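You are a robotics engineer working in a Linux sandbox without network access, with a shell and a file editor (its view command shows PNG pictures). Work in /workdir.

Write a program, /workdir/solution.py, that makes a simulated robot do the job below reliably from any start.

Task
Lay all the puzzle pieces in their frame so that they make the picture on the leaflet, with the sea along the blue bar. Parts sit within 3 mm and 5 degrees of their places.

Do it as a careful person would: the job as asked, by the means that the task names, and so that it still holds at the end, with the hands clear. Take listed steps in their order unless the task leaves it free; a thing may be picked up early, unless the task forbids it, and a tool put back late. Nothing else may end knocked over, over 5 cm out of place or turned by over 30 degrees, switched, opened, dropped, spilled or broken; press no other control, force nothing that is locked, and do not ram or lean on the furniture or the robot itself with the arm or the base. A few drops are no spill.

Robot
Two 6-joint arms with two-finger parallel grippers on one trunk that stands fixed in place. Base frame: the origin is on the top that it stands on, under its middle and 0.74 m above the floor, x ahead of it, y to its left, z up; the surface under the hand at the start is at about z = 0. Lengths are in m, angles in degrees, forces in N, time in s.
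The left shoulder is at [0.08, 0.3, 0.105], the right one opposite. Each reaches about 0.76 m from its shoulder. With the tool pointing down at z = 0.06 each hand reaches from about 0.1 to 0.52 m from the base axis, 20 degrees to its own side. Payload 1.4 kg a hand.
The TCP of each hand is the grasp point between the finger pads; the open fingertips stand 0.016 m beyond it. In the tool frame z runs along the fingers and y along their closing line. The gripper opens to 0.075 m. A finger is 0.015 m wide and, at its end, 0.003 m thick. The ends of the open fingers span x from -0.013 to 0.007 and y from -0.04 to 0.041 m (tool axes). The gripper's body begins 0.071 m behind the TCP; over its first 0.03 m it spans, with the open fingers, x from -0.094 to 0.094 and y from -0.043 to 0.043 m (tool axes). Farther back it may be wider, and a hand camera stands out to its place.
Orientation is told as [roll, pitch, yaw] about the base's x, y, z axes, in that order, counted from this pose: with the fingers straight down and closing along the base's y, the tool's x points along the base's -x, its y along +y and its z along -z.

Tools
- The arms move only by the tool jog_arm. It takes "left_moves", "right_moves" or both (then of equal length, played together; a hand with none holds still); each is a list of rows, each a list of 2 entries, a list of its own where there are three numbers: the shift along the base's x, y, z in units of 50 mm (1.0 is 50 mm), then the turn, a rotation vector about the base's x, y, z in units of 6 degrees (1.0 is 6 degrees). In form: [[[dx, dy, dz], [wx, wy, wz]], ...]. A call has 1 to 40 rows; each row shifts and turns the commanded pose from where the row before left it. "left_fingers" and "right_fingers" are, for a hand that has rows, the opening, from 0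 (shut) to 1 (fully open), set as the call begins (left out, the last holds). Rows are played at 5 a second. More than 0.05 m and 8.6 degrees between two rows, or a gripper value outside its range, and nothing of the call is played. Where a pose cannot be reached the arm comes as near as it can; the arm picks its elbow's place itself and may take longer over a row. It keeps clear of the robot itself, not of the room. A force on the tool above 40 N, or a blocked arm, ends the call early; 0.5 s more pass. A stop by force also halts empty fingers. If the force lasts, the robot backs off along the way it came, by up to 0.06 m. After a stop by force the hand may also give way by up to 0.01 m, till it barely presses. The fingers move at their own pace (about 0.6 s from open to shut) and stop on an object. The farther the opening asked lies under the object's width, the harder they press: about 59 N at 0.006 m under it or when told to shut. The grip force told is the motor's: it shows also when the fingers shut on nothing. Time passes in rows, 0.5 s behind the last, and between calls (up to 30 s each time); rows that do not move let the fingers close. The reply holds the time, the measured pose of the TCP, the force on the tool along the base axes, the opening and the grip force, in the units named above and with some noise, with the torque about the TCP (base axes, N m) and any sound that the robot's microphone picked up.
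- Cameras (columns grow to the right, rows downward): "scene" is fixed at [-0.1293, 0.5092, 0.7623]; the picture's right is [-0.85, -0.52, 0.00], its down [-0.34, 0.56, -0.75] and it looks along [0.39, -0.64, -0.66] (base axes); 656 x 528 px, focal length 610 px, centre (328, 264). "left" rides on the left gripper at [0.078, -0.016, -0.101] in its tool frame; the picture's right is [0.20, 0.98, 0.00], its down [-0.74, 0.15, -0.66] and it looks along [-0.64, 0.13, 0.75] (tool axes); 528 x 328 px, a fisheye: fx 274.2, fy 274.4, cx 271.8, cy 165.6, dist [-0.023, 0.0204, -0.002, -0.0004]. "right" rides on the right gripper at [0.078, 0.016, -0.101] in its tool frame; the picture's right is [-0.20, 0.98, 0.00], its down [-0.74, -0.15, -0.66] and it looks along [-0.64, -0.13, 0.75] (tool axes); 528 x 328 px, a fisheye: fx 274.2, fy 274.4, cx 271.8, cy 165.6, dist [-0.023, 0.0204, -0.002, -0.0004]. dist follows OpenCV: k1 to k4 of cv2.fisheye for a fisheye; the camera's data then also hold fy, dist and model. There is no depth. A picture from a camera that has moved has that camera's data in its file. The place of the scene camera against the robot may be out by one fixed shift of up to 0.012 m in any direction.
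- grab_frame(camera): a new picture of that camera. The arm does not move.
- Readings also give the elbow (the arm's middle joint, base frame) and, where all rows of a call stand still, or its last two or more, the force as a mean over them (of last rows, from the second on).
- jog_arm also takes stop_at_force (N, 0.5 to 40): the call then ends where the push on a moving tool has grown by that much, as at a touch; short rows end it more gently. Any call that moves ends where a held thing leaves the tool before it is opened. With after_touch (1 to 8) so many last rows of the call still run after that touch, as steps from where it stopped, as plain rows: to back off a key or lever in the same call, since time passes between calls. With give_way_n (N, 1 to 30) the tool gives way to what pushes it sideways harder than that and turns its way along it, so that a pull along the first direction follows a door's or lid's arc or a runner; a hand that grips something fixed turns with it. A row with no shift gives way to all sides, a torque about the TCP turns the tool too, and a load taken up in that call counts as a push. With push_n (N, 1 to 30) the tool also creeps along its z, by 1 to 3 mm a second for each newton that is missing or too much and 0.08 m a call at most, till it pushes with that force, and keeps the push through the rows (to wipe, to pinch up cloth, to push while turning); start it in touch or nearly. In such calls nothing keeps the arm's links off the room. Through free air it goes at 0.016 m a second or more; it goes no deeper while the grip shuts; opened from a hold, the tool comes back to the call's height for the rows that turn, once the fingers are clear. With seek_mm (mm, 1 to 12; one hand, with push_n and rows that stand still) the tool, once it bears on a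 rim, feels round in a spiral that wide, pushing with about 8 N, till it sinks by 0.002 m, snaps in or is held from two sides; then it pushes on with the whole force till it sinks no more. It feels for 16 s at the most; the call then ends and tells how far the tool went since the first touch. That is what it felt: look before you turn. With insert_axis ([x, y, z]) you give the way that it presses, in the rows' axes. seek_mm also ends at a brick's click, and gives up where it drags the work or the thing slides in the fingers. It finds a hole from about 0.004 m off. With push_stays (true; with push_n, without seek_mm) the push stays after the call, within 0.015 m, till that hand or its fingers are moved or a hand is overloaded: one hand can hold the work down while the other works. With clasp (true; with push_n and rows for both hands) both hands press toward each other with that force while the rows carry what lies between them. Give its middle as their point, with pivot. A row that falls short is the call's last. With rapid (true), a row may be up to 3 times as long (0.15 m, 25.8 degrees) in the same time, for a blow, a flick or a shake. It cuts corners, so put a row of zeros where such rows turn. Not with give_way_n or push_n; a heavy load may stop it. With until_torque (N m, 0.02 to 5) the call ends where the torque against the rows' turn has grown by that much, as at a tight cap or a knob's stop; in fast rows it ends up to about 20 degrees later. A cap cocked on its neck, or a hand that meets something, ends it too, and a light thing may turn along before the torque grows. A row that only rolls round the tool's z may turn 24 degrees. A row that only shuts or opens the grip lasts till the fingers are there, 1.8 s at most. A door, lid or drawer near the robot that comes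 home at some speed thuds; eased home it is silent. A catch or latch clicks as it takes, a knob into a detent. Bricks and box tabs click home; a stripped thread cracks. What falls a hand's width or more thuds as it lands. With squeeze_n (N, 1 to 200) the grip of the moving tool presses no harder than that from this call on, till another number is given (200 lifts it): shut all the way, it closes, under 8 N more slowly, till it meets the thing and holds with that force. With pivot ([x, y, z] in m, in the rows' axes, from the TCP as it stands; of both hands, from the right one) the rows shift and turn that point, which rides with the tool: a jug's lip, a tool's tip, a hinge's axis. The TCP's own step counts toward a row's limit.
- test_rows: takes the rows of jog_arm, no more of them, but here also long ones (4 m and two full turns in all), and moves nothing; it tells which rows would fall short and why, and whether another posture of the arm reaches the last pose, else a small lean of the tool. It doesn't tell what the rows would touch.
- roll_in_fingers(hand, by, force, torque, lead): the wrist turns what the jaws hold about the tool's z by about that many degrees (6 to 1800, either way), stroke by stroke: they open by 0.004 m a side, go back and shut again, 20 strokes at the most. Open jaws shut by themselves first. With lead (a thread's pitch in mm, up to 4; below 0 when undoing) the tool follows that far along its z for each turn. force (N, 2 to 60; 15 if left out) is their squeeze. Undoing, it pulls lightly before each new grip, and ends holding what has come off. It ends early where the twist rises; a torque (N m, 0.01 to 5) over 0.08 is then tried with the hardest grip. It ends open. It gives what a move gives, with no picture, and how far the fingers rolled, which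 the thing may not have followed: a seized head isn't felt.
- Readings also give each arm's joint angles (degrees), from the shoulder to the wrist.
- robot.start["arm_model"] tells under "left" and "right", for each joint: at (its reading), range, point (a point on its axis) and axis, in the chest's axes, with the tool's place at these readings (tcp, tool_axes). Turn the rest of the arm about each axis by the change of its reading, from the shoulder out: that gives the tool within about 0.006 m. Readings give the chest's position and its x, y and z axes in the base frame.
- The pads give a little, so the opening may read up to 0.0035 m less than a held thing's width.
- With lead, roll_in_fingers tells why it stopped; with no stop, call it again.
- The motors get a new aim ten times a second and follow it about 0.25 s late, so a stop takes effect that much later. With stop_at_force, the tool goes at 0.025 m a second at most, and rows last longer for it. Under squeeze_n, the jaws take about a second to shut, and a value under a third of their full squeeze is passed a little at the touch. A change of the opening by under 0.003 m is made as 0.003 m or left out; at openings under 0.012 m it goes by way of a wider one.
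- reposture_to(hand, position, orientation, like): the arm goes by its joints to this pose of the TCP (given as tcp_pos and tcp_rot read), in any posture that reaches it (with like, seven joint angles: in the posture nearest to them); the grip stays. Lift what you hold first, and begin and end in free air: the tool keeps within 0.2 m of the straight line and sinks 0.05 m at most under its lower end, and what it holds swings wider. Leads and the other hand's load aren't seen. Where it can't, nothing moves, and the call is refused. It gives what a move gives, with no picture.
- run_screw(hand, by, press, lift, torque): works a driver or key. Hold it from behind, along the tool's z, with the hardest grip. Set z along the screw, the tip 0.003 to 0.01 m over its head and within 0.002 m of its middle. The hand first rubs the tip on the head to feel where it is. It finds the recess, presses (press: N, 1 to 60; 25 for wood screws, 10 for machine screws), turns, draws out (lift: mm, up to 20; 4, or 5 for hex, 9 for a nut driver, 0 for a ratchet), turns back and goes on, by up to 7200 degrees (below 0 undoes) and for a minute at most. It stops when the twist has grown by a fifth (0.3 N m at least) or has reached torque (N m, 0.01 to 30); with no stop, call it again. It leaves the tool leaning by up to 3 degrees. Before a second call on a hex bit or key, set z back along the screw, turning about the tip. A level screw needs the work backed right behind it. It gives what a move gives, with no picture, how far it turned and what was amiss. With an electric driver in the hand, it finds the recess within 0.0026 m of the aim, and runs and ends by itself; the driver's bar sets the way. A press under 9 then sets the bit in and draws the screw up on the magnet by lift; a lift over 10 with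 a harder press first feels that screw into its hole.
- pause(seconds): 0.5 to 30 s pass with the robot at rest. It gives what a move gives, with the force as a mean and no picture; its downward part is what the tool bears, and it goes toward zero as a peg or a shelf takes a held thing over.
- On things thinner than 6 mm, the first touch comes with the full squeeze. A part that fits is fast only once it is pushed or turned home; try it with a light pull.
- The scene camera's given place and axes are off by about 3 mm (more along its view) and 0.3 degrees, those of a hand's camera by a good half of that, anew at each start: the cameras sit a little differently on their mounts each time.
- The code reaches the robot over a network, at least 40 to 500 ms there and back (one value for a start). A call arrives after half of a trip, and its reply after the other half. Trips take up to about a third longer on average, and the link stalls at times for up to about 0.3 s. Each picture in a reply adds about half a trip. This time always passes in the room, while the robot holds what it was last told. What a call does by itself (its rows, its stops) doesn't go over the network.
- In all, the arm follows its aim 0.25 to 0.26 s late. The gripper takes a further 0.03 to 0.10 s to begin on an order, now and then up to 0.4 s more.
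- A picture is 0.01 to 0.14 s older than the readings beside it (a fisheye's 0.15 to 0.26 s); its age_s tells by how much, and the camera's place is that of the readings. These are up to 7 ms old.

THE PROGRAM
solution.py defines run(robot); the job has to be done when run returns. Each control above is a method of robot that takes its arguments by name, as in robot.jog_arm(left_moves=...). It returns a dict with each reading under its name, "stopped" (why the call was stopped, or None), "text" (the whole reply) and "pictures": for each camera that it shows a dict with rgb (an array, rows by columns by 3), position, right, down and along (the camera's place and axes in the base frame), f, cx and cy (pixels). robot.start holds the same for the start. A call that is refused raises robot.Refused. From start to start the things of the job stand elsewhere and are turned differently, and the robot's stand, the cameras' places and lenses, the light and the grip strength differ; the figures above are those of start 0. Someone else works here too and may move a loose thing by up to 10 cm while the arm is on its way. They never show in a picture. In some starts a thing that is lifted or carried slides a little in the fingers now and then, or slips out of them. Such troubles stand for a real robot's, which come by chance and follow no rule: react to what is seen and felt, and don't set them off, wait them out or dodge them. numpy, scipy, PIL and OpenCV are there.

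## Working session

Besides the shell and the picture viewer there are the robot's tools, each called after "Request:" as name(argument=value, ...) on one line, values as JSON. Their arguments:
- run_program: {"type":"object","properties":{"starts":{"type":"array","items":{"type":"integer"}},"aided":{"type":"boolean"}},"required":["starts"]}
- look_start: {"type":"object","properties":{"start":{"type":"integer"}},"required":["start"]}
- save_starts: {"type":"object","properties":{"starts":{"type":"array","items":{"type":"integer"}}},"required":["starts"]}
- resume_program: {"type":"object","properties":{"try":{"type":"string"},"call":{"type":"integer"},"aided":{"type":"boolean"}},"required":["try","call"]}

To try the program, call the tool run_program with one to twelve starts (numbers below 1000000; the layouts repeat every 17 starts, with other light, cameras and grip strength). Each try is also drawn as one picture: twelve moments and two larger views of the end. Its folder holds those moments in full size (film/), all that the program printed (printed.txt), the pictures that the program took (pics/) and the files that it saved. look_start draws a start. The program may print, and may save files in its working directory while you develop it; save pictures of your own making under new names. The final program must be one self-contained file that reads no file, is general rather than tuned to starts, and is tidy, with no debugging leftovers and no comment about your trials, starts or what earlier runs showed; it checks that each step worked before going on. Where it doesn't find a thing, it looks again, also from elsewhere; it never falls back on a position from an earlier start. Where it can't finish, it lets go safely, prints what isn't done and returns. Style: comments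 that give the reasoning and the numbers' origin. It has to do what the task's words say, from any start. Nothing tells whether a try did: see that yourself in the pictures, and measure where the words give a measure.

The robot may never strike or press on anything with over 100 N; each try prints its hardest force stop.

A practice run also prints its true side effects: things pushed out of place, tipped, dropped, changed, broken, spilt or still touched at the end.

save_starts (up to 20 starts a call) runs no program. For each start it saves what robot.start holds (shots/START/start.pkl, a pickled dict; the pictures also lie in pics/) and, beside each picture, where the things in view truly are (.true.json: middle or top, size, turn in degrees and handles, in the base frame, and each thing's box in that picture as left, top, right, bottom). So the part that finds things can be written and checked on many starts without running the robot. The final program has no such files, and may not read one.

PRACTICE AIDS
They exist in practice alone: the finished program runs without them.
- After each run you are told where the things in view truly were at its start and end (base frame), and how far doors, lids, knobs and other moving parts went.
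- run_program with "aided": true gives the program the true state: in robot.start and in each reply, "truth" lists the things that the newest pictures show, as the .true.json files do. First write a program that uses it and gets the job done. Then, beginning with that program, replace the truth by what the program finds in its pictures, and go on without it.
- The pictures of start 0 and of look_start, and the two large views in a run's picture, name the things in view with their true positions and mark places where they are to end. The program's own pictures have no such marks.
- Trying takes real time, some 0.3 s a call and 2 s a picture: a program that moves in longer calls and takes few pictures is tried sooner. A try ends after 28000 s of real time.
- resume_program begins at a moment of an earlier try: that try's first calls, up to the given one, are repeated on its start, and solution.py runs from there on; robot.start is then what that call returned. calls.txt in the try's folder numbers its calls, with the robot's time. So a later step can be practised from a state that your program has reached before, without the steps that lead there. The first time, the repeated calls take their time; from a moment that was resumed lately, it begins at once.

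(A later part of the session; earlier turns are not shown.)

```bash
cd /workdir && wc -l src/*.py && cat src/d_job.py
```

```text
  277 src/a_model.py
  250 src/b_vision.py
  372 src/c_arm.py
  648 src/d_job.py
   47 src/dbg.py
   58 src/x1.py
   43 src/x2.py
   31 src/x3.py
 1726 total
# ------------------------------------------------------------------- the job

# The knob is pinched between the middles of the pads' ends, 12 mm up, which keeps
# the fingertips 5 mm off the print. Leaning the hand about its closing line does
# not change the hold on a round knob, and gets it closer in or farther out.
PINCH, PINCH_HEIGHT = np.array((1.5, 0, 9)), 12
LEANS, TURNS = np.array((0, 14, 26, -20)), np.arange(0, 360, 10)
GRIPS = np.array([[pose(PINCH, (0, -lean, 0)) @ pose((0, 0, PINCH_HEIGHT), DOWN) @ flat(0, 0, 0, turn)
                   for turn in TURNS] for lean in LEANS])
OPEN = 38           # 12 mm to spare on each side of a knob, and clear of the next one
HOVER = THICKNESS + 5       # height of a piece's top over the frame's while it is lined up
APPROACH = pose((0, 0, 40))     # from here the fingers come down along the knob
GROUND = table_grid(4)
# From these spots (mirrored for the right arm) a hand's camera sees all that it reaches.
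STATIONS = ((270, 90), (140, 0), (110, 150), (400, -10), (430, 140), (270, 280),
            (440, 340), (430, 540), (300, 560), (180, 620), (80, 480), (230, 440))

Plan = namedtuple("Plan", "arm grip key")


def ease(arm, place):
    """The arm's slack in each of the GRIPS on a piece that lies there; leaning costs a little."""
    slack = np.array([[arm.slack(place @ inv(grip)) for grip in row] for row in GRIPS])
    return np.minimum(slack, 18) * (1 - abs(LEANS[:, None] - 2) / 35)


def rim_height(k, place):
    return moved(place, with_z(OUTLINES[k]))[:, 2].max()


def rim_shift(k, a, b):
    """The farthest that the rim of piece k moves sideways between two poses."""
    rim = with_z(OUTLINES[k]) * (k != SUN)
    return norm((moved(a, rim) - moved(b, rim))[:, :2], axis=1).max()


class Hole:
    """The hole that the frame and the laid pieces, as they lie, leave for piece k."""

    def __init__(self, k, laid):
        points, ways = sampled(OUTLINES[k])
        rim = moved(home(k), with_z(points))
        self.home, self.outward = home(k), ways[:, ::-1] * (1, -1)
        self.edge = with_z(points * (k != SUN), -THICKNESS)     # turning the sun changes no gap
        self.widths = np.full(len(points), GAP)
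        for j in neighbours(k):
            in_j = moved(inv(home(j)), rim)
            # A neighbour still to come can give way a little.
            give = self.outward_part(moved(laid[j], in_j) - rim) if j in laid else 0.3
            self.widths = np.where(depth_in(OUTLINES[j], in_j) > -1.5 * GAP, GAP + give, self.widths)

        def placed(x):
            return self.home @ flat(x[0], x[1], 0, x[2])

        centre = minimize(lambda x: np.logaddexp.reduce(-5 * self.gaps(placed(x))), (0, 0, 0)).x
        self.room = self.gaps(placed(centre)).min()
        # Errors would add up from piece to piece, so a quarter of the room goes to undoing them.
        self.best = placed(centre - unit(centre) * np.clip(self.room / 4, 0, norm(centre)))

    def outward_part(self, shifts):
        return (shifts[:, :2] * self.outward).sum(1)

    def gaps(self, place):
        return self.widths - self.outward_part(moved(place, self.edge) - moved(self.home, self.edge))


class Job:
    def __init__(self, robot):
        self.robot, self.table, self.finder = robot, Table(), Finder()
        self.arms = [Arm(robot, name, self.table.offsets[name]) for name in ("left", "right")]
        self.troubles = (Trouble, robot.Refused, ValueError)
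        self.hints = {}             # rough places of things that no hand has looked at
        self.laid = {}              # pieces in the frame, with their poses in its axes
        self.ground = np.zeros(GROUND.shape[:2], bool)      # where it is seen to be flat
        self.origin = None          # where the held piece came from
        self.awkward = False        # the held piece would not go in as it is gripped now
        self.again = set()          # laid pieces that are to be laid anew
        self.wrong = set()          # laid pieces that failed the last check
        self.ruled_out = set()      # the keys of plans that have failed
        self.frame_score = 1        # how well the frame fitted last time
        self.failures, self.searches, self.layings = Counter(), Counter(), Counter()

    # -- looking

    def glance(self, picture):
        """Take hints from the scene camera, which sees widely but only to within 30 mm."""
        view, best = View(picture, camera_of(picture)), {}
        score, place = self.finder.frame(view)
        if score > 0.25:
            self.hints[FRAME] = place
        for guesses in self.finder.pieces(view):
            fits = [view.fit(place, {k: np.eye(4)}, (3, 3, 1, 0.3, 0.3, 6), (3, 2))
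                    for _, k, place in guesses]
            # A plain disc is easily mistaken, so the sun has to match better.
            score, k, place = max(((score + fit.score - 0.3 * (k == SUN), k, levelled(fit.pose))
                                   for (score, k, _), fit in zip(guesses, fits)), key=lambda g: g[0])
            if score > best.get(k, 1.1):
                best[k], self.hints[k] = score, place

    def where(self, thing):
        return self.table[thing] if thing in self.table else self.hints.get(thing)

    def lose(self, thing):
        self.table.forget(thing)
        self.hints.pop(thing, None)

    def view(self, arm):
        """A picture from the arm's hand. What it holds is measured anew and masked."""
        view, k = arm.view(), arm.held
        if k is not None:
            fit = self.fit_piece(view, k, arm.tool() @ arm.grip, thorough=True)
            debug("  grip", k, difference(inv(arm.tool()) @ fit.pose, arm.grip), (inv(arm.tool()) @ fit.pose)[:3, 3], round(fit.score, 2), round(arm.width, 1)) #D
            if fit.score < 0.55:
                raise Trouble(f"piece {k} is not seen in the hand")
            arm.grip = inv(arm.tool()) @ fit.pose
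            self.cover_piece(view, view.hidden, k, fit.pose)
        return view

    @staticmethod
    def cover_piece(view, mask, k, place):
        body = np.r_[with_z(OUTLINES[k]), with_z(OUTLINES[k], -THICKNESS), KNOB]
        view.cover(mask, moved(place, body), 3)

    @staticmethod
    def fit_piece(view, k, guess, thorough=False):
        """Fit one piece; with thorough, from a ring of other starts too until one fits well."""
        nudges = [np.zeros(6)]
        if thorough:
            steps = np.diag((5, 5, 5, 9, 9, 9))[:3 if k == SUN else 6]
            nudges += [size * step for size in (1, -1, 2, -2) for step in steps]
        # A disc shows nothing of its turn and little of its tilt.
        spread = (5, 5, 4, 1.5, 1.5, 0.01) if k == SUN else (5, 5, 6, 4, 4, 6)
        best = None
        for nudge in nudges:
            for reaches in ((4, 2, 2), (9, 6, 3, 2)):
                fit = view.fit(guess @ pose(nudge[:3], nudge[3:]), {k: np.eye(4)}, spread, reaches)
                if best is None or fit.score > best.score:
                    best = fit
                if best.score > 0.88:
                    return best
        return best

    def pieces_in(self, view, centre):
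        """Every piece that can be told for sure in a hand's picture."""
        fits = {}
        for guesses in self.finder.pieces(view, centre, 230):
            k, fit = max(((k, self.fit_piece(view, k, place)) for score, k, place in guesses
                          if score > guesses[0][0] - 0.2),
                         key=lambda g: g[1].score - 0.1 * (g[0] == SUN))
            # A wrong piece of like shape matches up to two thirds of its edges.
            sure = fit.seen[k] > 0.5 and fit.score > (0.88 if k == SUN else 0.76)
            if sure and (k not in fits or fit.score > fits[k].score):
                fits[k] = fit
            elif fit.score > 0.65 and fit.seen[k] > .5: debug("  unsure", k, round(fit.score, 2), round(fit.seen[k], 2), fit.pose[:3, 3]) #D
        return fits

    def look(self, arm, view=None):
        """Note the loose pieces and the flat ground under the arm's camera."""
        view = view or self.view(arm)
        fits = {k: fit for k, fit in self.pieces_in(view, arm.tool()[:2, 3]).items()
                if k not in self.laid and k != arm.held}
        self.table.update(arm, view, fits)
        debug("  look", " ".join(f"{k}:{f.score:.2f}" for k, f in fits.items()), "off", arm.offsets) #D
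        # Ground is flat where it is plain and grey, or where a piece lies flat on it.
        image = cv2.GaussianBlur(view.image, (0, 0), 1.2)
        plain = np.uint8((norm(hue(image), axis=2) < 0.55)
                         & (norm(np.gradient(image[..., 0]), axis=0) < 0.07 * image[..., 0]))
        for k, fit in fits.items():
            if tilt_of(self.table[k]) < 1:
                self.cover_piece(view, plain, k, fit.pose)
        at = view.pixels(np.dstack([GROUND, np.full(self.ground.shape, 4)]))
        fresh = ((read(view.hidden, at, cv2.INTER_NEAREST) == 0)
                 & (norm(GROUND - view.camera[:2, 3], axis=2) < 1.4 * view.camera[2, 3]))
        self.ground[fresh] = read(cv2.medianBlur(plain, 5), at, cv2.INTER_NEAREST)[fresh]
        return fits

    def spot(self, arm, k):
        """Look for piece k about where it is expected, be it aslant or among laid pieces."""
        view, expected = self.view(arm), self.where(k)
        if k in self.look(arm, view):
            return True
        guesses = [expected, *self.finder.aslant(view, k, expected[:2, 3])]
        fit = max((self.fit_piece(view, k, guess) for guess in guesses), key=lambda fit: fit.score)
        fit = self.fit_piece(view, k, fit.pose, thorough=True)
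        debug("  spot", k, difference(fit.pose, expected), np.array([fit.score, fit.seen[k], tilt_of(fit.pose), fit.pose[2, 3]])) #D
        # Between its neighbours a dark piece shows little more than half of its edges.
        enough = 0.55 if rim_shift(k, fit.pose, expected) < 6 and k != SUN else 0.74
        if fit.seen[k] < 0.5 or fit.score < enough:
            return False
        self.table.update(arm, view, {k: fit})
        return True

    def frame_guesses(self, arm, view):
        if FRAME in self.table:
            yield self.table[FRAME]
        if self.laid:
            for k, fit in self.pieces_in(view, arm.tool()[:2, 3]).items():
                if k in self.laid and k != SUN:
                    yield levelled(fit.pose) @ inv(self.laid[k])
        if FRAME in self.table:
            yield from (self.table[FRAME] @ flat(x, y, 0, 0) for x, y in box(-8, -8, 8, 8))
        _, place = self.finder.frame(view, arm.tool()[:2, 3], 300)
        yield from (place @ flat(x, y, z, 0) for z in (0, 10, -10)
                    for x, y in [(0, 0), *box(-8, -8, 8, 8)])

    def see_frame(self, arm, view):
        """Fit the frame with the pieces in it; gives its pose as that picture has it."""
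        places, best = {FRAME: np.eye(4), **self.laid}, None
        # The rims of the trays look like the frame's: a fit that has caught one of
        # them matches up to 80 % of the edges, the right one about 90 %.
        for guess in self.frame_guesses(arm, view):
            fit = view.fit(guess, places, (6, 6, 6, 2, 2, 3), (10, 6, 3))
            fit = view.fit(fit.pose, places, (3, 3, 3, 1, 1, 1), (3, 2), loose=True)
            if fit.seen[FRAME] > 0.12 and (best is None or fit.score > best.score):
                best = fit
            if best and best.score > min(0.84, self.frame_score - 0.02):
                break
        if best: debug("  frame", best.pose[:3, 3], np.array([yaw_of(best.pose), tilt_of(best.pose), best.seen[FRAME], best.found[FRAME], best.score]), np.sqrt(np.diag(best.covariance))[:3]) #D
        if best is None or best.score < 0.7 or np.trace(best.covariance[:3, :3]) > 1.5 ** 2:
            self.hints[FRAME] = self.where(FRAME)
            self.table.forget(FRAME)
            raise Trouble("the frame is not seen clearly")
        self.laid.update({k: best.places[k] for k in self.laid
                          if best.seen[k] > 0.45 and best.found[k] > 0.7})
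        self.table.update(arm, view, {FRAME: best})
        self.frame_score = best.score
        return best.pose

    def use(self, arm):
        for other in self.arms:
            if other is not arm:
                other.park()

    def overlook(self, arm, x, y):
        """Bring the camera high over a spot, to see it past the shut fingers or between open ones."""
        self.use(arm)
        options = [(arm.upright(x, y, 120, twist) @ pose((back, 0, 0)), opening)
                   for back, opening in ((60, 0), (0, WIDEST)) for twist in range(-100, 101, 25)]
        for tool, opening in sorted(options, key=lambda option: -min(arm.slack(option[0]), 4))[:4]:
            if arm.can_visit(tool):
                arm.travel(tool, opening if arm.held is None else None)
                return True
        return False

    def nearest_arm(self, place):
        return self.holder() or min(self.arms, key=lambda arm: arm.reach(place))

    def holder(self):
        return next((arm for arm in self.arms if arm.held is not None), None)

    def tour(self):
        """Look over the table by hand, giving the arm and its picture at each station."""
        for arm in [self.holder()] if self.holder() else self.arms:
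            for x, y in STATIONS:
                if self.overlook(arm, x, y * arm.side):
                    view = self.view(arm)
                    self.look(arm, view)
                    yield arm, view

    def search(self, thing):
        """Look for a thing: by turns with the scene camera, and by hand all over the table."""
        self.searches[thing] += 1
        if self.searches[thing] % 2:
            self.use(self.holder())
            self.glance(self.robot.grab_frame(camera="scene")["pictures"]["scene"])
            if self.where(thing) is not None:
                return
        for arm, view in self.tour():
            if thing == FRAME:
                score, place = self.finder.frame(view, arm.tool()[:2, 3], 300)
                if score > 0.25:
                    self.hints[FRAME] = place
            if self.where(thing) is not None:
                return
        raise Trouble("it was not found")

    def seek_way(self, k):
        """With no way to take piece k, look over the table for free ground, and at k anew."""
        self.ruled_out.clear()
        if not any(self.plan(k, False) for _ in self.tour()):
            self.lose(k)
        raise Trouble("there was no way to take it")

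    def find_frame(self):
        if self.where(FRAME) is None:
            self.search(FRAME)
        place = self.where(FRAME)
        arm = self.nearest_arm(place)
        try:
            if not self.overlook(arm, *place[:2, 3]):
                raise Trouble("no view of the frame")
            self.see_frame(arm, self.view(arm))
< truncated lines 303-371 >
...lan.grip, stops)[:1]):
                return plan
            self.ruled_out.add(plan.key)
        return None

    @staticmethod
    def destinations(arm, grip, stops):
        """The stops, each at each turn, that the arm can serve in this grip; the easiest first."""
        options = [(min(arm.slack(place @ flat(0, 0, 0, turn) @ inv(grip)), merit),
                    place @ flat(0, 0, 0, turn))
                   for place, merits in stops for turn, merit in zip(TURNS, merits) if merit > 0]
        return [place for value, place in sorted(options, key=lambda o: -o[0]) if value > 0]

    # -- handling

    def fetch(self, k, plan):
        """Go over piece k, look, plan again with what was seen, and pick it up."""
        for attempt in range(4):
            arm, above = plan.arm, raised(self.where(k) @ APPROACH @ inv(plan.grip))
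            if attempt and abs(arm.solve(above) - arm.aim).max() < 15 and apart(above, arm.tool()) < 35:
                break
            arm.travel(above, opening=OPEN)
            if not (self.spot(arm, k) or self.overlook(arm, *above[:2, 3]) and self.spot(arm, k)):
                self.lose(k)
                raise Trouble("it is not where it was")
            plan = self.plan(k, True) or self.plan(k, False)
            if plan is None:
                return      # there may be a way once other pieces have gone
        self.ruled_out.add(plan.key)
        self.pick(plan.arm, k, plan.grip)

    def pick(self, arm, k, grip):
        debug("PICK", k, arm.name, self.table[k][:3, 3], "q", arm.solve(self.table[k] @ inv(grip)), "lean", round(180 - tilt_of(grip))) #D
        place = self.table[k]
        arm.go(*arm.way(arm.tool(arm.aim), place @ APPROACH @ inv(grip)),
               place @ inv(grip), opening=OPEN, exact=True)
        for attempt in range(5):
            view, tool = arm.view(), arm.tool()
            fit = self.fit_piece(view, k, self.table[k], thorough=True)
            if fit.score < 0.55:
                raise Trouble("it is not under the hand")
            held = inv(tool) @ fit.pose
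            miss = moved(held, np.array((0, 0, PINCH_HEIGHT))) - PINCH
            self.table.update(arm, view, {k: fit})
            debug("  knob miss", miss, round(fit.score, 2)) #D
            # The pads' ends are 12 mm wide; along the closing line the fingers centre the knob.
            if (abs(miss) < np.multiply((2.7, 4, 2.2), 1 + 0.1 * attempt)).all():
                break
            arm.go(arm.tool() @ held @ inv(grip) if k != SUN else arm.tool() @ pose(miss), exact=True)
        else:
            raise Trouble("the fingers do not get to its knob")
        arm.set_opening(0)
        if not self.knob_in(arm):
            raise Trouble("the fingers did not shut on its knob")
        arm.held, arm.grip = k, pose((0, -miss[1], 0)) @ held
        self.origin = self.table[k]
        self.lose(k)

    @staticmethod
    def knob_in(arm):
        return -4.5 < arm.width - 2 * KNOB_RADIUS < 3       # the pads give by up to 3.5

    def deliver(self, arm):
        """Take the held piece to its hole or, failing that, to a stop on the way."""
        k = arm.held
        for direct in (False,) if self.awkward or arm not in self.layers(k) else (True, False):
            for place in self.destinations(arm, arm.grip, self.stops(k, direct))[:12]:
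                if arm.can_visit(place @ inv(arm.grip)):
                    debug("LAY" if direct else "SETDOWN", k, arm.name, place[:3, 3], "q", arm.solve(place @ inv(arm.grip))) #D
                    return self.lay(arm, place) if direct else self.set_down(arm, place)
        self.put_back(arm)
        raise Trouble("there is no place to take it to")

    def set_down(self, arm, place):
        arm.travel(raised(place @ inv(arm.grip)))
        if any(apart(fit.pose, place) < 60 for fit in self.look(arm).values()):
            raise Trouble("the spot for it is taken")
        arm.go(place @ inv(arm.grip))
        self.let_go(arm)
        self.look(arm)

    def put_back(self, arm):
        arm.travel(raised(self.origin @ APPROACH @ inv(arm.grip)))
        arm.go(self.origin @ inv(arm.grip))
        self.let_go(arm)

    def let_go(self, arm):
        if arm.held is not None:
            # One that has fallen may have come to lie on top of others, 30 mm up.
            place = levelled(arm.tool() @ arm.grip)
            self.hints[arm.held] = at_height(place, min(place[2, 3], 30))
        arm.set_opening(OPEN)
        arm.held, self.awkward = None, False
        arm.go(raised(arm.tool()))

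    def lay(self, arm, place):
        """Line the held piece up just over its hole, lower it in and let go.

        A dither lands within about half a millimetre, by chance, so it is repeated
        until the picture shows a hit. The last bit is left to the shoulder alone.
        """
        k, dips = arm.held, 0
        arm.travel(raised(place @ inv(arm.grip)))
        # The shoulder's arc slants, the more the nearer the hole is. The piece is let
        # go at the depth where it has drifted by half a gap inside the hole.
        slant = arm.slopes(arm.solve(place @ inv(arm.grip)), arm.grip)[:3, 1]
        depth = np.clip(GAP / 2 * abs(slant[2]) / norm(slant[:2]), 1.7, 3)
        for attempt in range(24):
            view = self.view(arm)
            frame = self.see_frame(arm, view)
            frame = arm.tool() @ arm.mount @ inv(view.camera) @ frame
            piece, hole = arm.tool() @ arm.grip, Hole(k, self.laid)
            # It is aimed for most of the way down; in a tight hole, for the very top.
            level = THICKNESS - depth * np.clip(hole.room - 0.35, 0, 0.8)
            aim = frame @ hole.best @ pose((0, 0, level))
            if k == SUN:
                aim = aim @ flat(0, 0, 0, yaw_of(inv(aim) @ piece))
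            if apart(aim, place) > 25 or arm.slack(aim @ inv(arm.grip)) < -2:
                debug("  REPLAN", difference(aim, place), arm.slack(aim @ inv(arm.grip))) #D
                return      # the frame has been moved or the piece has slid: plan again
            height, top = (inv(frame) @ piece)[2, 3], rim_height(k, inv(frame) @ piece)
            if max(height + 1, top + 0.6) < THICKNESS and apart(aim, piece) < 4:
                debug(f"  IN after {attempt} height {height:.1f} top {top:.1f}", difference(inv(frame) @ piece, home(k))) #D
                self.let_go(arm)
                self.layings[k] += 1
                return self.check_laid(arm, k, at_height(levelled(inv(frame) @ piece), 0))
            # Shoulder, wrist pitch, roll and twist together give x, y, z and yaw.
            slopes = arm.slopes(arm.joints, arm.grip)
            change = np.zeros(6)
            change[[1, 3, 4, 5]] = np.linalg.solve(slopes[np.ix_([0, 1, 2, 5], [1, 3, 4, 5])],
                                                   difference(aim, piece)[[0, 1, 2, 5]])
            tilt = tilt_of(inv(aim) @ arm.tool(arm.joints + change) @ arm.grip)
            per_mm = SHOULDER / slopes[2, 1]
            entering, arriving = (arm.tool(arm.joints + per_mm * (z - height)) @ arm.grip
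                                  for z in (THICKNESS, level))
            spare, miss = hole.gaps(inv(frame) @ entering).min(), rim_shift(k, aim, arriving)
            # The demands ease with time, and once the piece is on its way down.
            grace = 0.015 * attempt + 0.4 * bool(dips)
            on_course = spare > 0.3 * hole.room - grace and miss < 0.6 + grace and tilt < 2.5
            debug(f"  try {attempt} height {height:.1f} top {top:.1f} miss {miss:.2f} spare {spare:.2f} room {hole.room:.2f} tilt {tilt:.1f}", difference(inv(frame) @ piece, home(k))) #D
            low, high = height < THICKNESS + 1.5, height > HOVER + 5
            if on_course and dips < 3 and not high:
                arm.dip(per_mm[1] * (THICKNESS - depth - max(height, top - 0.6)))
                dips += 1
                continue
            if dips: debug("  BLOCKED") #D
            dips = 0
            if low or high or tilt > 1.5:
                hover = arm.tool(arm.solve(aim @ inv(arm.grip)) + per_mm * (HOVER - level))
                if low:
                    arm.dip(per_mm[1] * (HOVER + 1 - height))
                arm.go(hover, exact=True)
            else:
                # A joint that is nearly right (in mm at the rim) is better left alone.
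                effect = abs(change) * (0, 0, 0, 4.4, 3.2, 1)
                arm.trim(change * (effect >= min(np.clip(hole.room / 3, 0.1, 0.25), effect.max())))
        self.awkward = True
        self.make_room(k)
        raise Trouble("it does not go into its hole")

    def make_room(self, k):
        """If the hole of piece k is tight, the neighbour most to blame is to be laid again."""
        around = [j for j in neighbours(k) if j in self.laid]
        if around and Hole(k, self.laid).room < 0.5:
            self.again.add(max(around, key=lambda j: Hole(k, {**self.laid, j: home(j)}).room))

    def measure_laid(self, view, frame, k, guess):
        """The pose of piece k in the frame (None: out of sight), and whether it lies right."""
        group = view.fit(frame, {FRAME: np.eye(4), **self.laid, k: guess}, (1, 1, 1, 0.3, 0.3, 0.3),
                         (4, 3, 2), loose=True)
        if group.seen[k] < 0.5:
            return None, False
        place, free = group.places[k], self.fit_piece(view, k, frame @ guess)
        debug("  laid?", k, difference(group.places[k], home(k))[[0, 1, 5]], np.array([free.seen[k], free.score, group.found[k], (inv(frame) @ free.pose)[2, 3], rim_height(k, inv(frame) @ free.pose)])) #D
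        # A piece that rests on a neighbour has its rim 6 mm up on that side.
        flush = group.found[k] > 0.55 and rim_height(k, inv(frame) @ free.pose) < 3.5
        # The task allows 3 mm and 5 degrees; a sixth of that is kept for measuring.
        return place, flush and apart(place, home(k)) < 2.5 and abs(yaw_of(place)) * (k != SUN) < 4.2

    def check_laid(self, arm, k, guess):
        view = self.view(arm)
        place, right = self.measure_laid(view, self.see_frame(arm, view), k, guess)
        if not right:
            self.look(arm, view)
            raise Trouble("it does not lie right")
        self.laid[k] = place
        self.lose(k)
        print(f"piece {k} laid, {apart(place, home(k)):.1f} mm from its place")

    def check_all(self):
        """Look the finished puzzle over. What is seen, but never seen right, is laid again."""
        arm, seen, right = self.nearest_arm(self.table[FRAME]), set(), set()
        for aim in (5, 6, *PIECES):     # the two in the middle show most of the others too
            if aim not in right and self.overlook(arm, *(self.table[FRAME] @ home(aim))[:2, 3]):
                view = self.view(arm)
                frame = self.see_frame(arm, view)
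                for k in set(PIECES) - right:
                    place, is_right = self.measure_laid(view, frame, k, self.laid[k])
                    if place is not None:
                        (right if is_right else seen).add(k)
        self.wrong = seen - right
        self.again = {k for k in self.wrong if self.layings[k] < 4}
        debug("  CHECK: not right", self.again, "unseen", set(PIECES) - right - seen) #D
        return not self.again

    # -- the whole

    def in_the_way(self, k):
        """Whether loose piece k lies in or on the frame, or on top of other things."""
        place = self.where(k)
        over_frame = depth_in(box(*FRAME_OUTER), (inv(self.table[FRAME]) @ place)[None, :3, 3])[0] > -10
        return over_frame or place[2, 3] > 18 or tilt_of(place) > 8

    def next_move(self):
        """The piece to do next (None: all are given up) and its plan, if there is one.

        After what is in the way, pieces that go straight to the frame come first, as
        that clears ground for the others. The sun comes last, when its hole is ringed.
        """
        todo = [k for k in PIECES if k not in self.laid and self.failures[k] < 9]
        urgent = [k for k in todo if self.where(k) is not None and self.in_the_way(k)]
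        todo = sorted([k for k in todo if k != SUN] or todo, key=lambda k: self.failures[k] // 3)
        known = [k for k in todo if self.where(k) is not None]
        for k, direct in ([(k, direct) for k in urgent for direct in (True, False)]
                          + [(k, direct) for direct in (True, False) for k in known]):
            plan = self.plan(k, direct)
            if plan:
                return k, plan
        return next((k for k in todo if k not in known), todo[0] if todo else None), None

    def work(self):
        for arm in self.arms:
            arm.calibrate_mount(self.robot.start["pictures"][arm.name])
        self.glance(self.robot.start["pictures"]["scene"])
        for _ in range(200):        # about 40 steps do it when nothing goes wrong
            thing = FRAME
            try:
                if FRAME not in self.table:
                    self.find_frame()
                elif self.holder():
                    thing = self.holder().held
                    self.deliver(self.holder())
                elif self.again:
                    thing = self.again.pop()
                    self.hints[thing] = self.table[FRAME] @ self.laid.pop(thing)
                elif len(self.laid) < len(PIECES):
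                    thing, plan = self.next_move()
                    if plan:
                        self.fetch(thing, plan)
                    elif thing is None:
                        return
                    elif self.where(thing) is None:
                        self.search(thing)
                    else:
                        self.seek_way(thing)
                elif self.check_all():
                    return
            except self.troubles as trouble:
                if not isinstance(trouble, Trouble): debug("EXC", traceback.format_exc()) #D
                print(f"{'frame' if thing == FRAME else f'piece {thing}'}: {trouble}")
                self.failures[thing] += 1
                if self.failures[thing] > 15:
                    return
                self.recover()

    def recover(self):
        """Open and raise each hand that is at work but has no knob in it."""
        for arm in self.arms:
            if not arm.parked and not (arm.held is not None and self.knob_in(arm)):
                with suppress(*self.troubles):
                    self.let_go(arm)

    def finish(self):
        """Put down what is still held and take the hands away, trying each step twice."""
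        for arm in self.arms * 2:
            with suppress(*self.troubles):
                if arm.held is not None:
                    self.put_back(arm)
                arm.park()
            self.recover()


def run(robot):
    job = Job(robot)
    job.work()
    job.finish()
    missing = [k for k in PIECES if k not in job.laid or k in job.wrong]
    print(f"not done: pieces {missing} are not in their places" if missing else "the puzzle is laid")
```

```bash
cd /workdir && cat src/b_vision.py
```

```text
# -------------------------------------------------------------------- seeing

# RGB to brightness, blue-to-orange and green-to-pink, as a rotation.
OPPONENT = np.float32(unit(np.array([(1, 1, 1), (1, 0, -1), (1, -2, 1)]))).T

# A fitted group of things: its pose and that pose's covariance, and for each
# member its pose in the group, the share of its edges in sight and the share of
# those that were found; score is that last share for the whole group.
Fit = namedtuple("Fit", "pose covariance places seen found score")


class View:
    """A picture, its camera's pose, and a mask of what the hand hides in it."""

    def __init__(self, picture, camera):
        self.lens, self.camera = picture, camera
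        self.image = cv2.GaussianBlur(np.float32(picture["rgb"]), (0, 0), 0.5) @ OPPONENT
        self.hidden = np.ones(self.image.shape[:2], np.uint8)
        self.hidden[3:-3, 3:-3] = 0

    def pixels(self, points):
        lens = self.lens
        local = (points - self.camera[:3, 3]) @ self.camera[:3, :3]
        if lens.get("model") == "fisheye":
            r = np.hypot(local[..., 0], local[..., 1]) + 1e-9
            angle = np.minimum(np.arctan2(r, local[..., 2]), 1.6)
            scale = angle * np.polyval([*lens["dist"][::-1], 1], angle ** 2) / r
        else:
            scale = 1 / np.maximum(local[..., 2], 1)
        focal = (lens["f"], lens.get("fy", lens["f"]))
        return local[..., :2] * scale[..., None] * focal + (lens["cx"], lens["cy"])

    def cover(self, mask, points, margin=1):
        """Mark the convex hull of the points in the mask."""
        hull = cv2.convexHull(np.int32(np.round(self.pixels(points))))
        cv2.fillConvexPoly(mask, hull, 1)
        cv2.polylines(mask, [hull], True, 1, 2 * margin)

    def plan(self, grid, z):
        """The picture laid on the plane at height z, and where that shows nothing."""
        at = self.pixels(np.dstack([grid, np.full(grid.shape[:2], z)]))
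        return read(self.image, at), read(self.hidden, at, cv2.INTER_NEAREST) > 0

    def find_edges(self, model, reach):
        """Search across each edge, up to reach pixels either way, for its colour step.

        Gives the pixels found, the edges' normals there and a quality from 0 to 1.
        """
        at = self.pixels(model.points)
        along = unit(self.pixels(model.points + 0.1 * model.ways) - at)
        right = along[:, ::-1] * (-1, 1)
        offsets = np.arange(-reach - 1, reach + 1.1, 0.5)
        line = at[:, None] + right[:, None] * offsets[:, None]
        profile = sum(read(self.image, line + i * along[:, None], cv2.INTER_CUBIC)
                      for i in (-1, 0, 1)) / 3
        steps, offsets = profile[:, :-4] - profile[:, 4:], offsets[2:-2]
        size = norm(steps, axis=2)
        # Behind a wall that faces away lies ground of any brightness: go by hue there.
        away = np.cross(model.ways, self.camera[:3, 3] - model.points)[:, 2] > 0
        weights = np.where((model.walls & away)[:, None], (0.3, 1, 1), 1)
        alike = (unit(steps * weights[:, None])
                 * unit(model.steps @ OPPONENT * weights)[:, None]).sum(2)
        quality = (alike * size / (size + 15) * np.exp(-0.5 * (offsets / reach) ** 2))[:, 1:-1]
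        quality *= (size[:, 1:-1] >= size[:, :-2]) & (size[:, 1:-1] > size[:, 2:])
        rows, best = np.arange(len(at)), quality.argmax(1)
        a, b, c = (size[rows, best + i] for i in range(3))
        offset = offsets[best + 1] + 0.25 * np.clip((a - c) / (a - 2 * b + c - 1e-6), -1, 1)
        return at + right * offset[:, None], right, quality[rows, best]

    def fit(self, guess, places, spread, reaches, loose=False, models=EDGES):
        """Fit a group of things, given as {thing: pose in the group}, to the picture.

        spread is how far the guess may be out (3 shifts, 3 turns); reaches are the
        search widths, coarse to fine. With loose, each piece may sit off its place by
        its play. A last unknown takes up the blur that makes bright rims look larger.
        """
        things = list(places)
        play = [(1, 1, 1.2) if loose and k != FRAME else (1e-3,) * 3 for k in things]
        prior = np.diag(np.r_[spread, np.ravel(play), 0.1] ** -2.0)
        x = np.zeros(len(prior))
        owner = np.concatenate([np.full(len(models[k].points), i) for i, k in enumerate(things)])
        member = np.eye(len(things))[owner]

        def arrange():
            group = guess @ pose(x[:3], x[3:6])
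            own = {k: places[k] @ flat(dx, dy, 0, turn)
                   for k, (dx, dy, turn) in zip(things, x[6:-1].reshape(-1, 3))}
            return group, own, joined(
                models[k]._replace(points=moved(group @ m, models[k].points),
                                   ways=models[k].ways @ (group @ m)[:3, :3].T)
                for k, m in own.items())

        group, own, model = arrange()
        for reach in reaches:
            hidden = self.hidden.copy()
            for k in things:
                if k in PIECES:
                    self.cover(hidden, moved(group @ own[k], KNOB))
            target, normal, quality = self.find_edges(model, reach)
            seen = read(hidden, self.pixels(model.points), cv2.INTER_NEAREST) == 0
            quality *= seen & (quality > 0.25) & (read(hidden, target, cv2.INTER_NEAREST) == 0)
            noise = max(reach / 4, 0.4)

            def misses(points):
                return ((self.pixels(points) - target) * normal).sum(1) + x[-1] * model.walls

            for _ in range(3):
                miss = misses(model.points)
                slope = np.stack([misses(model.points + 0.1 * axis) - miss
                                  for axis in group[:3, :3].T], 1) / 0.1
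                local = moved(inv(group), model.points)
                lever = local - np.array([own[k][:3, 3] for k in things])[owner]
                single = np.c_[slope[:, :2], np.radians(np.cross(lever, slope)[:, 2])]
                jacobian = np.c_[slope, np.radians(np.cross(local, slope)),
                                 (member[:, :, None] * single[:, None]).reshape(len(miss), -1),
                                 model.walls]
                # Neighbouring points share pixels, so each counts as a third.
                weighted = jacobian.T * quality / (1 + (miss / noise) ** 2) ** 2 / noise ** 2 / 3
                covariance = inv(weighted @ jacobian + prior)
                x -= covariance @ (weighted @ miss + prior @ x)
                group, own, model = arrange()
        found = (quality > 0) & (abs(misses(model.points)) < 0.8)
        axes = np.kron(np.eye(2), group[:3, :3])
        return Fit(group, axes @ covariance[:6, :6] @ axes.T, own,
                   dict(zip(things, seen @ member / member.sum(0))),
                   dict(zip(things, found @ member / np.maximum(seen @ member, 1))),
                   found.sum() / max(seen.sum(), 1))


def read(image, at, how=cv2.INTER_LINEAR):
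    grid = np.float32(at).reshape(len(at), -1, 2)
    values = cv2.remap(image, grid, None, how, borderMode=cv2.BORDER_REPLICATE)
    return values.reshape(at.shape[:-1] + image.shape[2:])


def camera_of(picture):
    axes = np.array([picture["right"], picture["down"], picture["along"]]).T
    return pose(np.multiply(picture["position"], 1000), Rotation.from_matrix(axes).as_matrix())


def table_grid(cell, centre=(0, 0), radius=np.inf):
    """Grid points around centre, on the part of the table that the arms reach."""
    low = np.maximum(np.subtract(centre, radius), (-120, -860))
    high = np.minimum(np.add(centre, radius), (640, 860))
    return np.dstack(np.meshgrid(*(np.arange(a, b, cell) for a, b in zip(low, high))))


def hue(colours):
    """The colour's direction, fading out for greys: glare and shade hardly change it."""
    return unit(colours[..., 1:], 8 + 0.06 * colours[..., :1])


class Finder:
    """Rough search of a whole picture for pieces and frame, at any turn."""

    CELL = 2.5      # with 8 degree steps, a rim 35 mm out is at most one cell off
    TURNS = np.arange(0, 360, 8)
    RADIUS = 17     # cells that hold the largest piece

    def __init__(self):
        cells = np.dstack(np.mgrid[-self.RADIUS:self.RADIUS + 1, -self.RADIUS:self.RADIUS + 1])
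        self.disc = norm(cells, axis=2) <= self.RADIUS + 0.5
        self.cells = cells[self.disc]
        self.kinds = [(k, turn) for k in range(SUN) for turn in self.TURNS] + [(SUN, 0)]
        templates = np.float32([self.template(*kind) for kind in self.kinds])
        self.weights = norm(templates[..., :6], axis=2) + norm(templates[..., 6:], axis=2)
        self.weights /= self.weights.sum(1, keepdims=True)
        self.templates = templates.reshape(len(templates), -1)

    def template(self, k, turn):
        """Per cell: the colour gradient of the piece's edges (6 values) and its hue (2)."""
        axes, model = euler("z", turn)[:2, :2], EDGES[k]
        x, y = np.int32(np.round(model.points[:, :2] @ axes.T / self.CELL)).T + self.RADIUS
        left = (model.ways[:, :2] @ axes.T)[:, ::-1] * (-1, 1)
        steps = unit(model.steps @ OPPONENT * (0.5, 1, 1))
        gradient = np.zeros(self.disc.shape + (6,))
        np.add.at(gradient, (y, x), (left[:, :, None] * steps[:, None]).reshape(-1, 6) / len(x))
        rim = (OUTLINES[k] @ axes.T / self.CELL + self.RADIUS) * 16
        inside = cv2.fillPoly(np.zeros(self.disc.shape), [np.int32(rim)], 1, shift=4)[self.disc]
        inside *= norm(self.cells, axis=1) * self.CELL > KNOB_RADIUS + 2
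        colours = print_colour(self.cells[:, ::-1] * self.CELL @ axes + middle(k)) @ OPPONENT
        return np.c_[gradient[self.disc], 0.4 * hue(colours) * inside[:, None] / inside.sum()]

    def pieces(self, view, centre=(0, 0), radius=np.inf, z=10):
        """Likely places of pieces, best first, each with its guesses (score, piece, pose)."""
        grid = table_grid(self.CELL / 2, centre, radius)
        image, hidden = view.plan(grid, z)
        image = cv2.GaussianBlur(image, (0, 0), 1.2)
        dimmed = image * np.float32((0.5, 1, 1))
        gradient = unit(np.dstack([np.gradient(dimmed, axis=1), np.gradient(dimmed, axis=0)]), 3)
        features = (np.dstack([gradient, hue(image)]) * ~hidden[..., None])[::2, ::2]
        grid, shown = grid[::2, ::2], np.float32(~hidden[::2, ::2])
        # Only places with the colour of wood at the height of a knob's top are tried.
        top, covered = view.plan(grid, z + KNOB_HEIGHT - 3)
        busy = cv2.blur(norm(features[..., :6], axis=2), (15, 15)) > 0.2
        spots = np.argwhere((hue(top)[..., 0] > 0.3) & busy & ~covered)
        border = [(self.RADIUS, self.RADIUS)] * 2
        features, shown = np.pad(features, border + [(0, 0)]), np.pad(shown, border)
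        scores = np.zeros((len(spots), len(self.kinds)), np.float32)
        for i in range(0, len(spots), 500):
            rows, columns = (spots[i:i + 500, None] + self.cells + self.RADIUS).transpose(2, 0, 1)
            scores[i:i + 500] = (features[rows, columns].reshape(len(rows), -1) @ self.templates.T
                                 / np.maximum(shown[rows, columns] @ self.weights.T, 0.7))
        best, places = scores.max(1), []
        while len(places) < 30 and best.max(initial=0) > 0.4:
            distance = norm(spots - spots[best.argmax()], axis=1) * self.CELL
            near, guesses = np.flatnonzero(distance < 10), {}
            for kind in np.argsort(-scores[near].max(0))[:30]:
                (k, turn), spot = self.kinds[kind], near[scores[near, kind].argmax()]
                guesses.setdefault(k, (scores[spot, kind], k, flat(*grid[tuple(spots[spot])], z, turn)))
            places.append(list(guesses.values())[:3])
            best[distance < 25] = 0
        return places

    def aslant(self, view, k, centre):
        """The likeliest poses near centre of piece k, if it lies on top of other things.

        With one side up on a knob it slants by up to 35 degrees.
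        """
        slants = [(0, 0, 0), *(euler("z", way) @ (24, 0, 0) for way in range(0, 360, 45))]
        guesses, turned = [], copy(view)
        for x, y in table_grid(45, centre, 45.1).reshape(-1, 2):
            for slant in slants:
                plane = pose((x, y, 24), slant)
                turned.camera = inv(plane) @ view.camera
                guesses += [(score, plane @ place) for found in self.pieces(turned, (0, 0), 65, 0)
                            for score, j, place in found if j == k]
        return [place for _, place in sorted(guesses, key=lambda guess: -guess[0])[:8]]

    @staticmethod
    def frame(view, centre=(0, 0), radius=np.inf):
        """The likeliest pose of the frame: wood, with a blue bar, on grey. Gives its score too."""
        cell, half = 4, 44
        grid = table_grid(cell, centre, radius)
        image, hidden = view.plan(grid, FRAME_TOP)
        hues = np.pad(hue(image)[..., 0] * ~hidden, half)
        best = (-np.inf, None)
        for turn in range(0, 360, 3):
            template = np.zeros((2 * half + 1,) * 2, np.float32)
            for sides, value in ((np.add(FRAME_OUTER, (-12, -12, 12, 12)), -1), (FRAME_OUTER, 2),
                                 (FRAME_INNER, 0.5), (BLUE_BAR, -4)):
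                corners = box(*sides) @ euler("z", turn)[:2, :2].T / cell + half
                cv2.fillPoly(template, [np.int32(corners * 16)], value, shift=4)
            scores = cv2.matchTemplate(hues, template, cv2.TM_CCORR) / abs(template).sum()
            _, score, _, (x, y) = cv2.minMaxLoc(scores)
            if score > best[0]:
                best = (score, flat(*grid[y, x], FRAME_TOP, turn))
        return best
```

```bash
cd /workdir && sed -n 292,378p src/d_job.py
```

```text
            self.see_frame(arm, self.view(arm))
        except Trouble:
            self.lose(FRAME)
            raise

    # -- planning

    def free_spots(self, k):
        """A few clear places for piece k, as near as can be to where both arms reach."""
        free = self.ground & (GROUND[..., 0] < 450)
        for j in PIECES:
            if j != k and j not in self.laid and self.where(j) is not None:
                free &= norm(GROUND - self.where(j)[:2, 3], axis=2) > norm(OUTLINES[j], axis=1).max()
        room = 4 * cv2.distanceTransform(np.uint8(free), cv2.DIST_L2, 5)
        spots = GROUND[room > norm(OUTLINES[k], axis=1).max() + 7]
        for _ in range(3):
            if len(spots):
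                spot = spots[norm(spots - (260, 0.15 * self.table[FRAME][1, 3]), axis=1).argmin()]
                spots = spots[norm(spots - spot, axis=1) > 60]
                # Tops lie at 6 on the table and at 12 on a tray; the soft arm takes up the rest.
                yield flat(*spot, 8, 0)

    def layers(self, k):
        """The arms that may lay piece k: only the nearer one, as a far reach steers badly."""
        reaches = [arm.reach(self.table[FRAME] @ home(k)) for arm in self.arms]
        return [arm for arm, reach in zip(self.arms, reaches) if reach < min(reaches) + 30]

    def stops(self, k, direct):
        """Where to take piece k: (place, the ease of going on from there at each of the TURNS)."""
        target = self.table[FRAME] @ home(k)
        if direct:
            return [(target, np.where((TURNS == 0) | (k == SUN), np.inf, -np.inf))]
        laying = [ease(arm, target) for arm in self.layers(k)]
        if k == SUN:
            laying = np.max(laying, axis=2, keepdims=True)
        stops = []
        for spot in self.free_spots(k):
            taking = [ease(arm, spot) for arm in self.layers(k)]
            stops.append((spot, np.array([np.minimum(np.roll(taking, i, 2), laying).max()
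                                          for i in range(len(TURNS))])))
        return stops

    def fingers_free(self, k, tool):
        """Whether the open fingers stay clear of the other pieces' knobs."""
        places = [self.table[FRAME] @ self.laid[j] if j in self.laid else self.table[j]
                  for j in PIECES if j != k and (j in self.laid or j in self.table)]
        tops = [moved(inv(tool) @ place, np.array((0, 0, KNOB_HEIGHT))) for place in places]
        # The box that the fingers' ends fill, widened by a knob's radius.
        return not any((abs(top - (-8, 0, 0)) < (24, 31, 19)).all() for top in tops)

    def plan(self, k, direct):
        """An arm and a grip that take piece k to the frame, or else to a stop on the way."""
        source, stops, options = self.where(k), self.stops(k, direct), []
        for arm in self.layers(k) if direct else self.arms:
            onward = np.full(GRIPS.shape[:2], -np.inf)
            for place, merits in stops:
                there = ease(arm, place)
                for i, merit in enumerate(merits):
                    onward = np.maximum(onward, np.minimum(np.roll(there, i, 1), merit))
            # The piece will not sit in the hand just as planned: keep 2 in reserve for that.
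            for index, value in np.ndenumerate(np.minimum(ease(arm, source), onward - 2)):
                key = (k, direct, arm.name, index, *source[:2, 3] // 10)
                if value > 0 and key not in self.ruled_out:
                    tool = source @ inv(GRIPS[index])
                    value -= 0.4 * np.sqrt(abs(arm.solve(tool) - arm.aim).max())
                    options.append((self.fingers_free(k, tool), value, Plan(arm, GRIPS[index], key)))
        for _, _, plan in sorted(options, key=lambda option: option[:2], reverse=True):
            self.use(plan.arm)
            if any(plan.arm.can_visit(source @ inv(plan.grip), place @ inv(plan.grip))
                   for place in self.destinations(plan.arm, plan.grip, stops)[:1]):
                return plan
            self.ruled_out.add(plan.key)
        return None

    @staticmethod
    def destinations(arm, grip, stops):
        """The stops, each at each turn, that the arm can serve in this grip; the easiest first."""
        options = [(min(arm.slack(place @ flat(0, 0, 0, turn) @ inv(grip)), merit),
                    place @ flat(0, 0, 0, turn))
                   for place, merits in stops for turn, merit in zip(TURNS, merits) if merit > 0]
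        return [place for value, place in sorted(options, key=lambda o: -o[0]) if value > 0]

    # -- handling

    def fetch(self, k, plan):
        """Go over piece k, look, plan again with what was seen, and pick it up."""
        for attempt in range(4):
```

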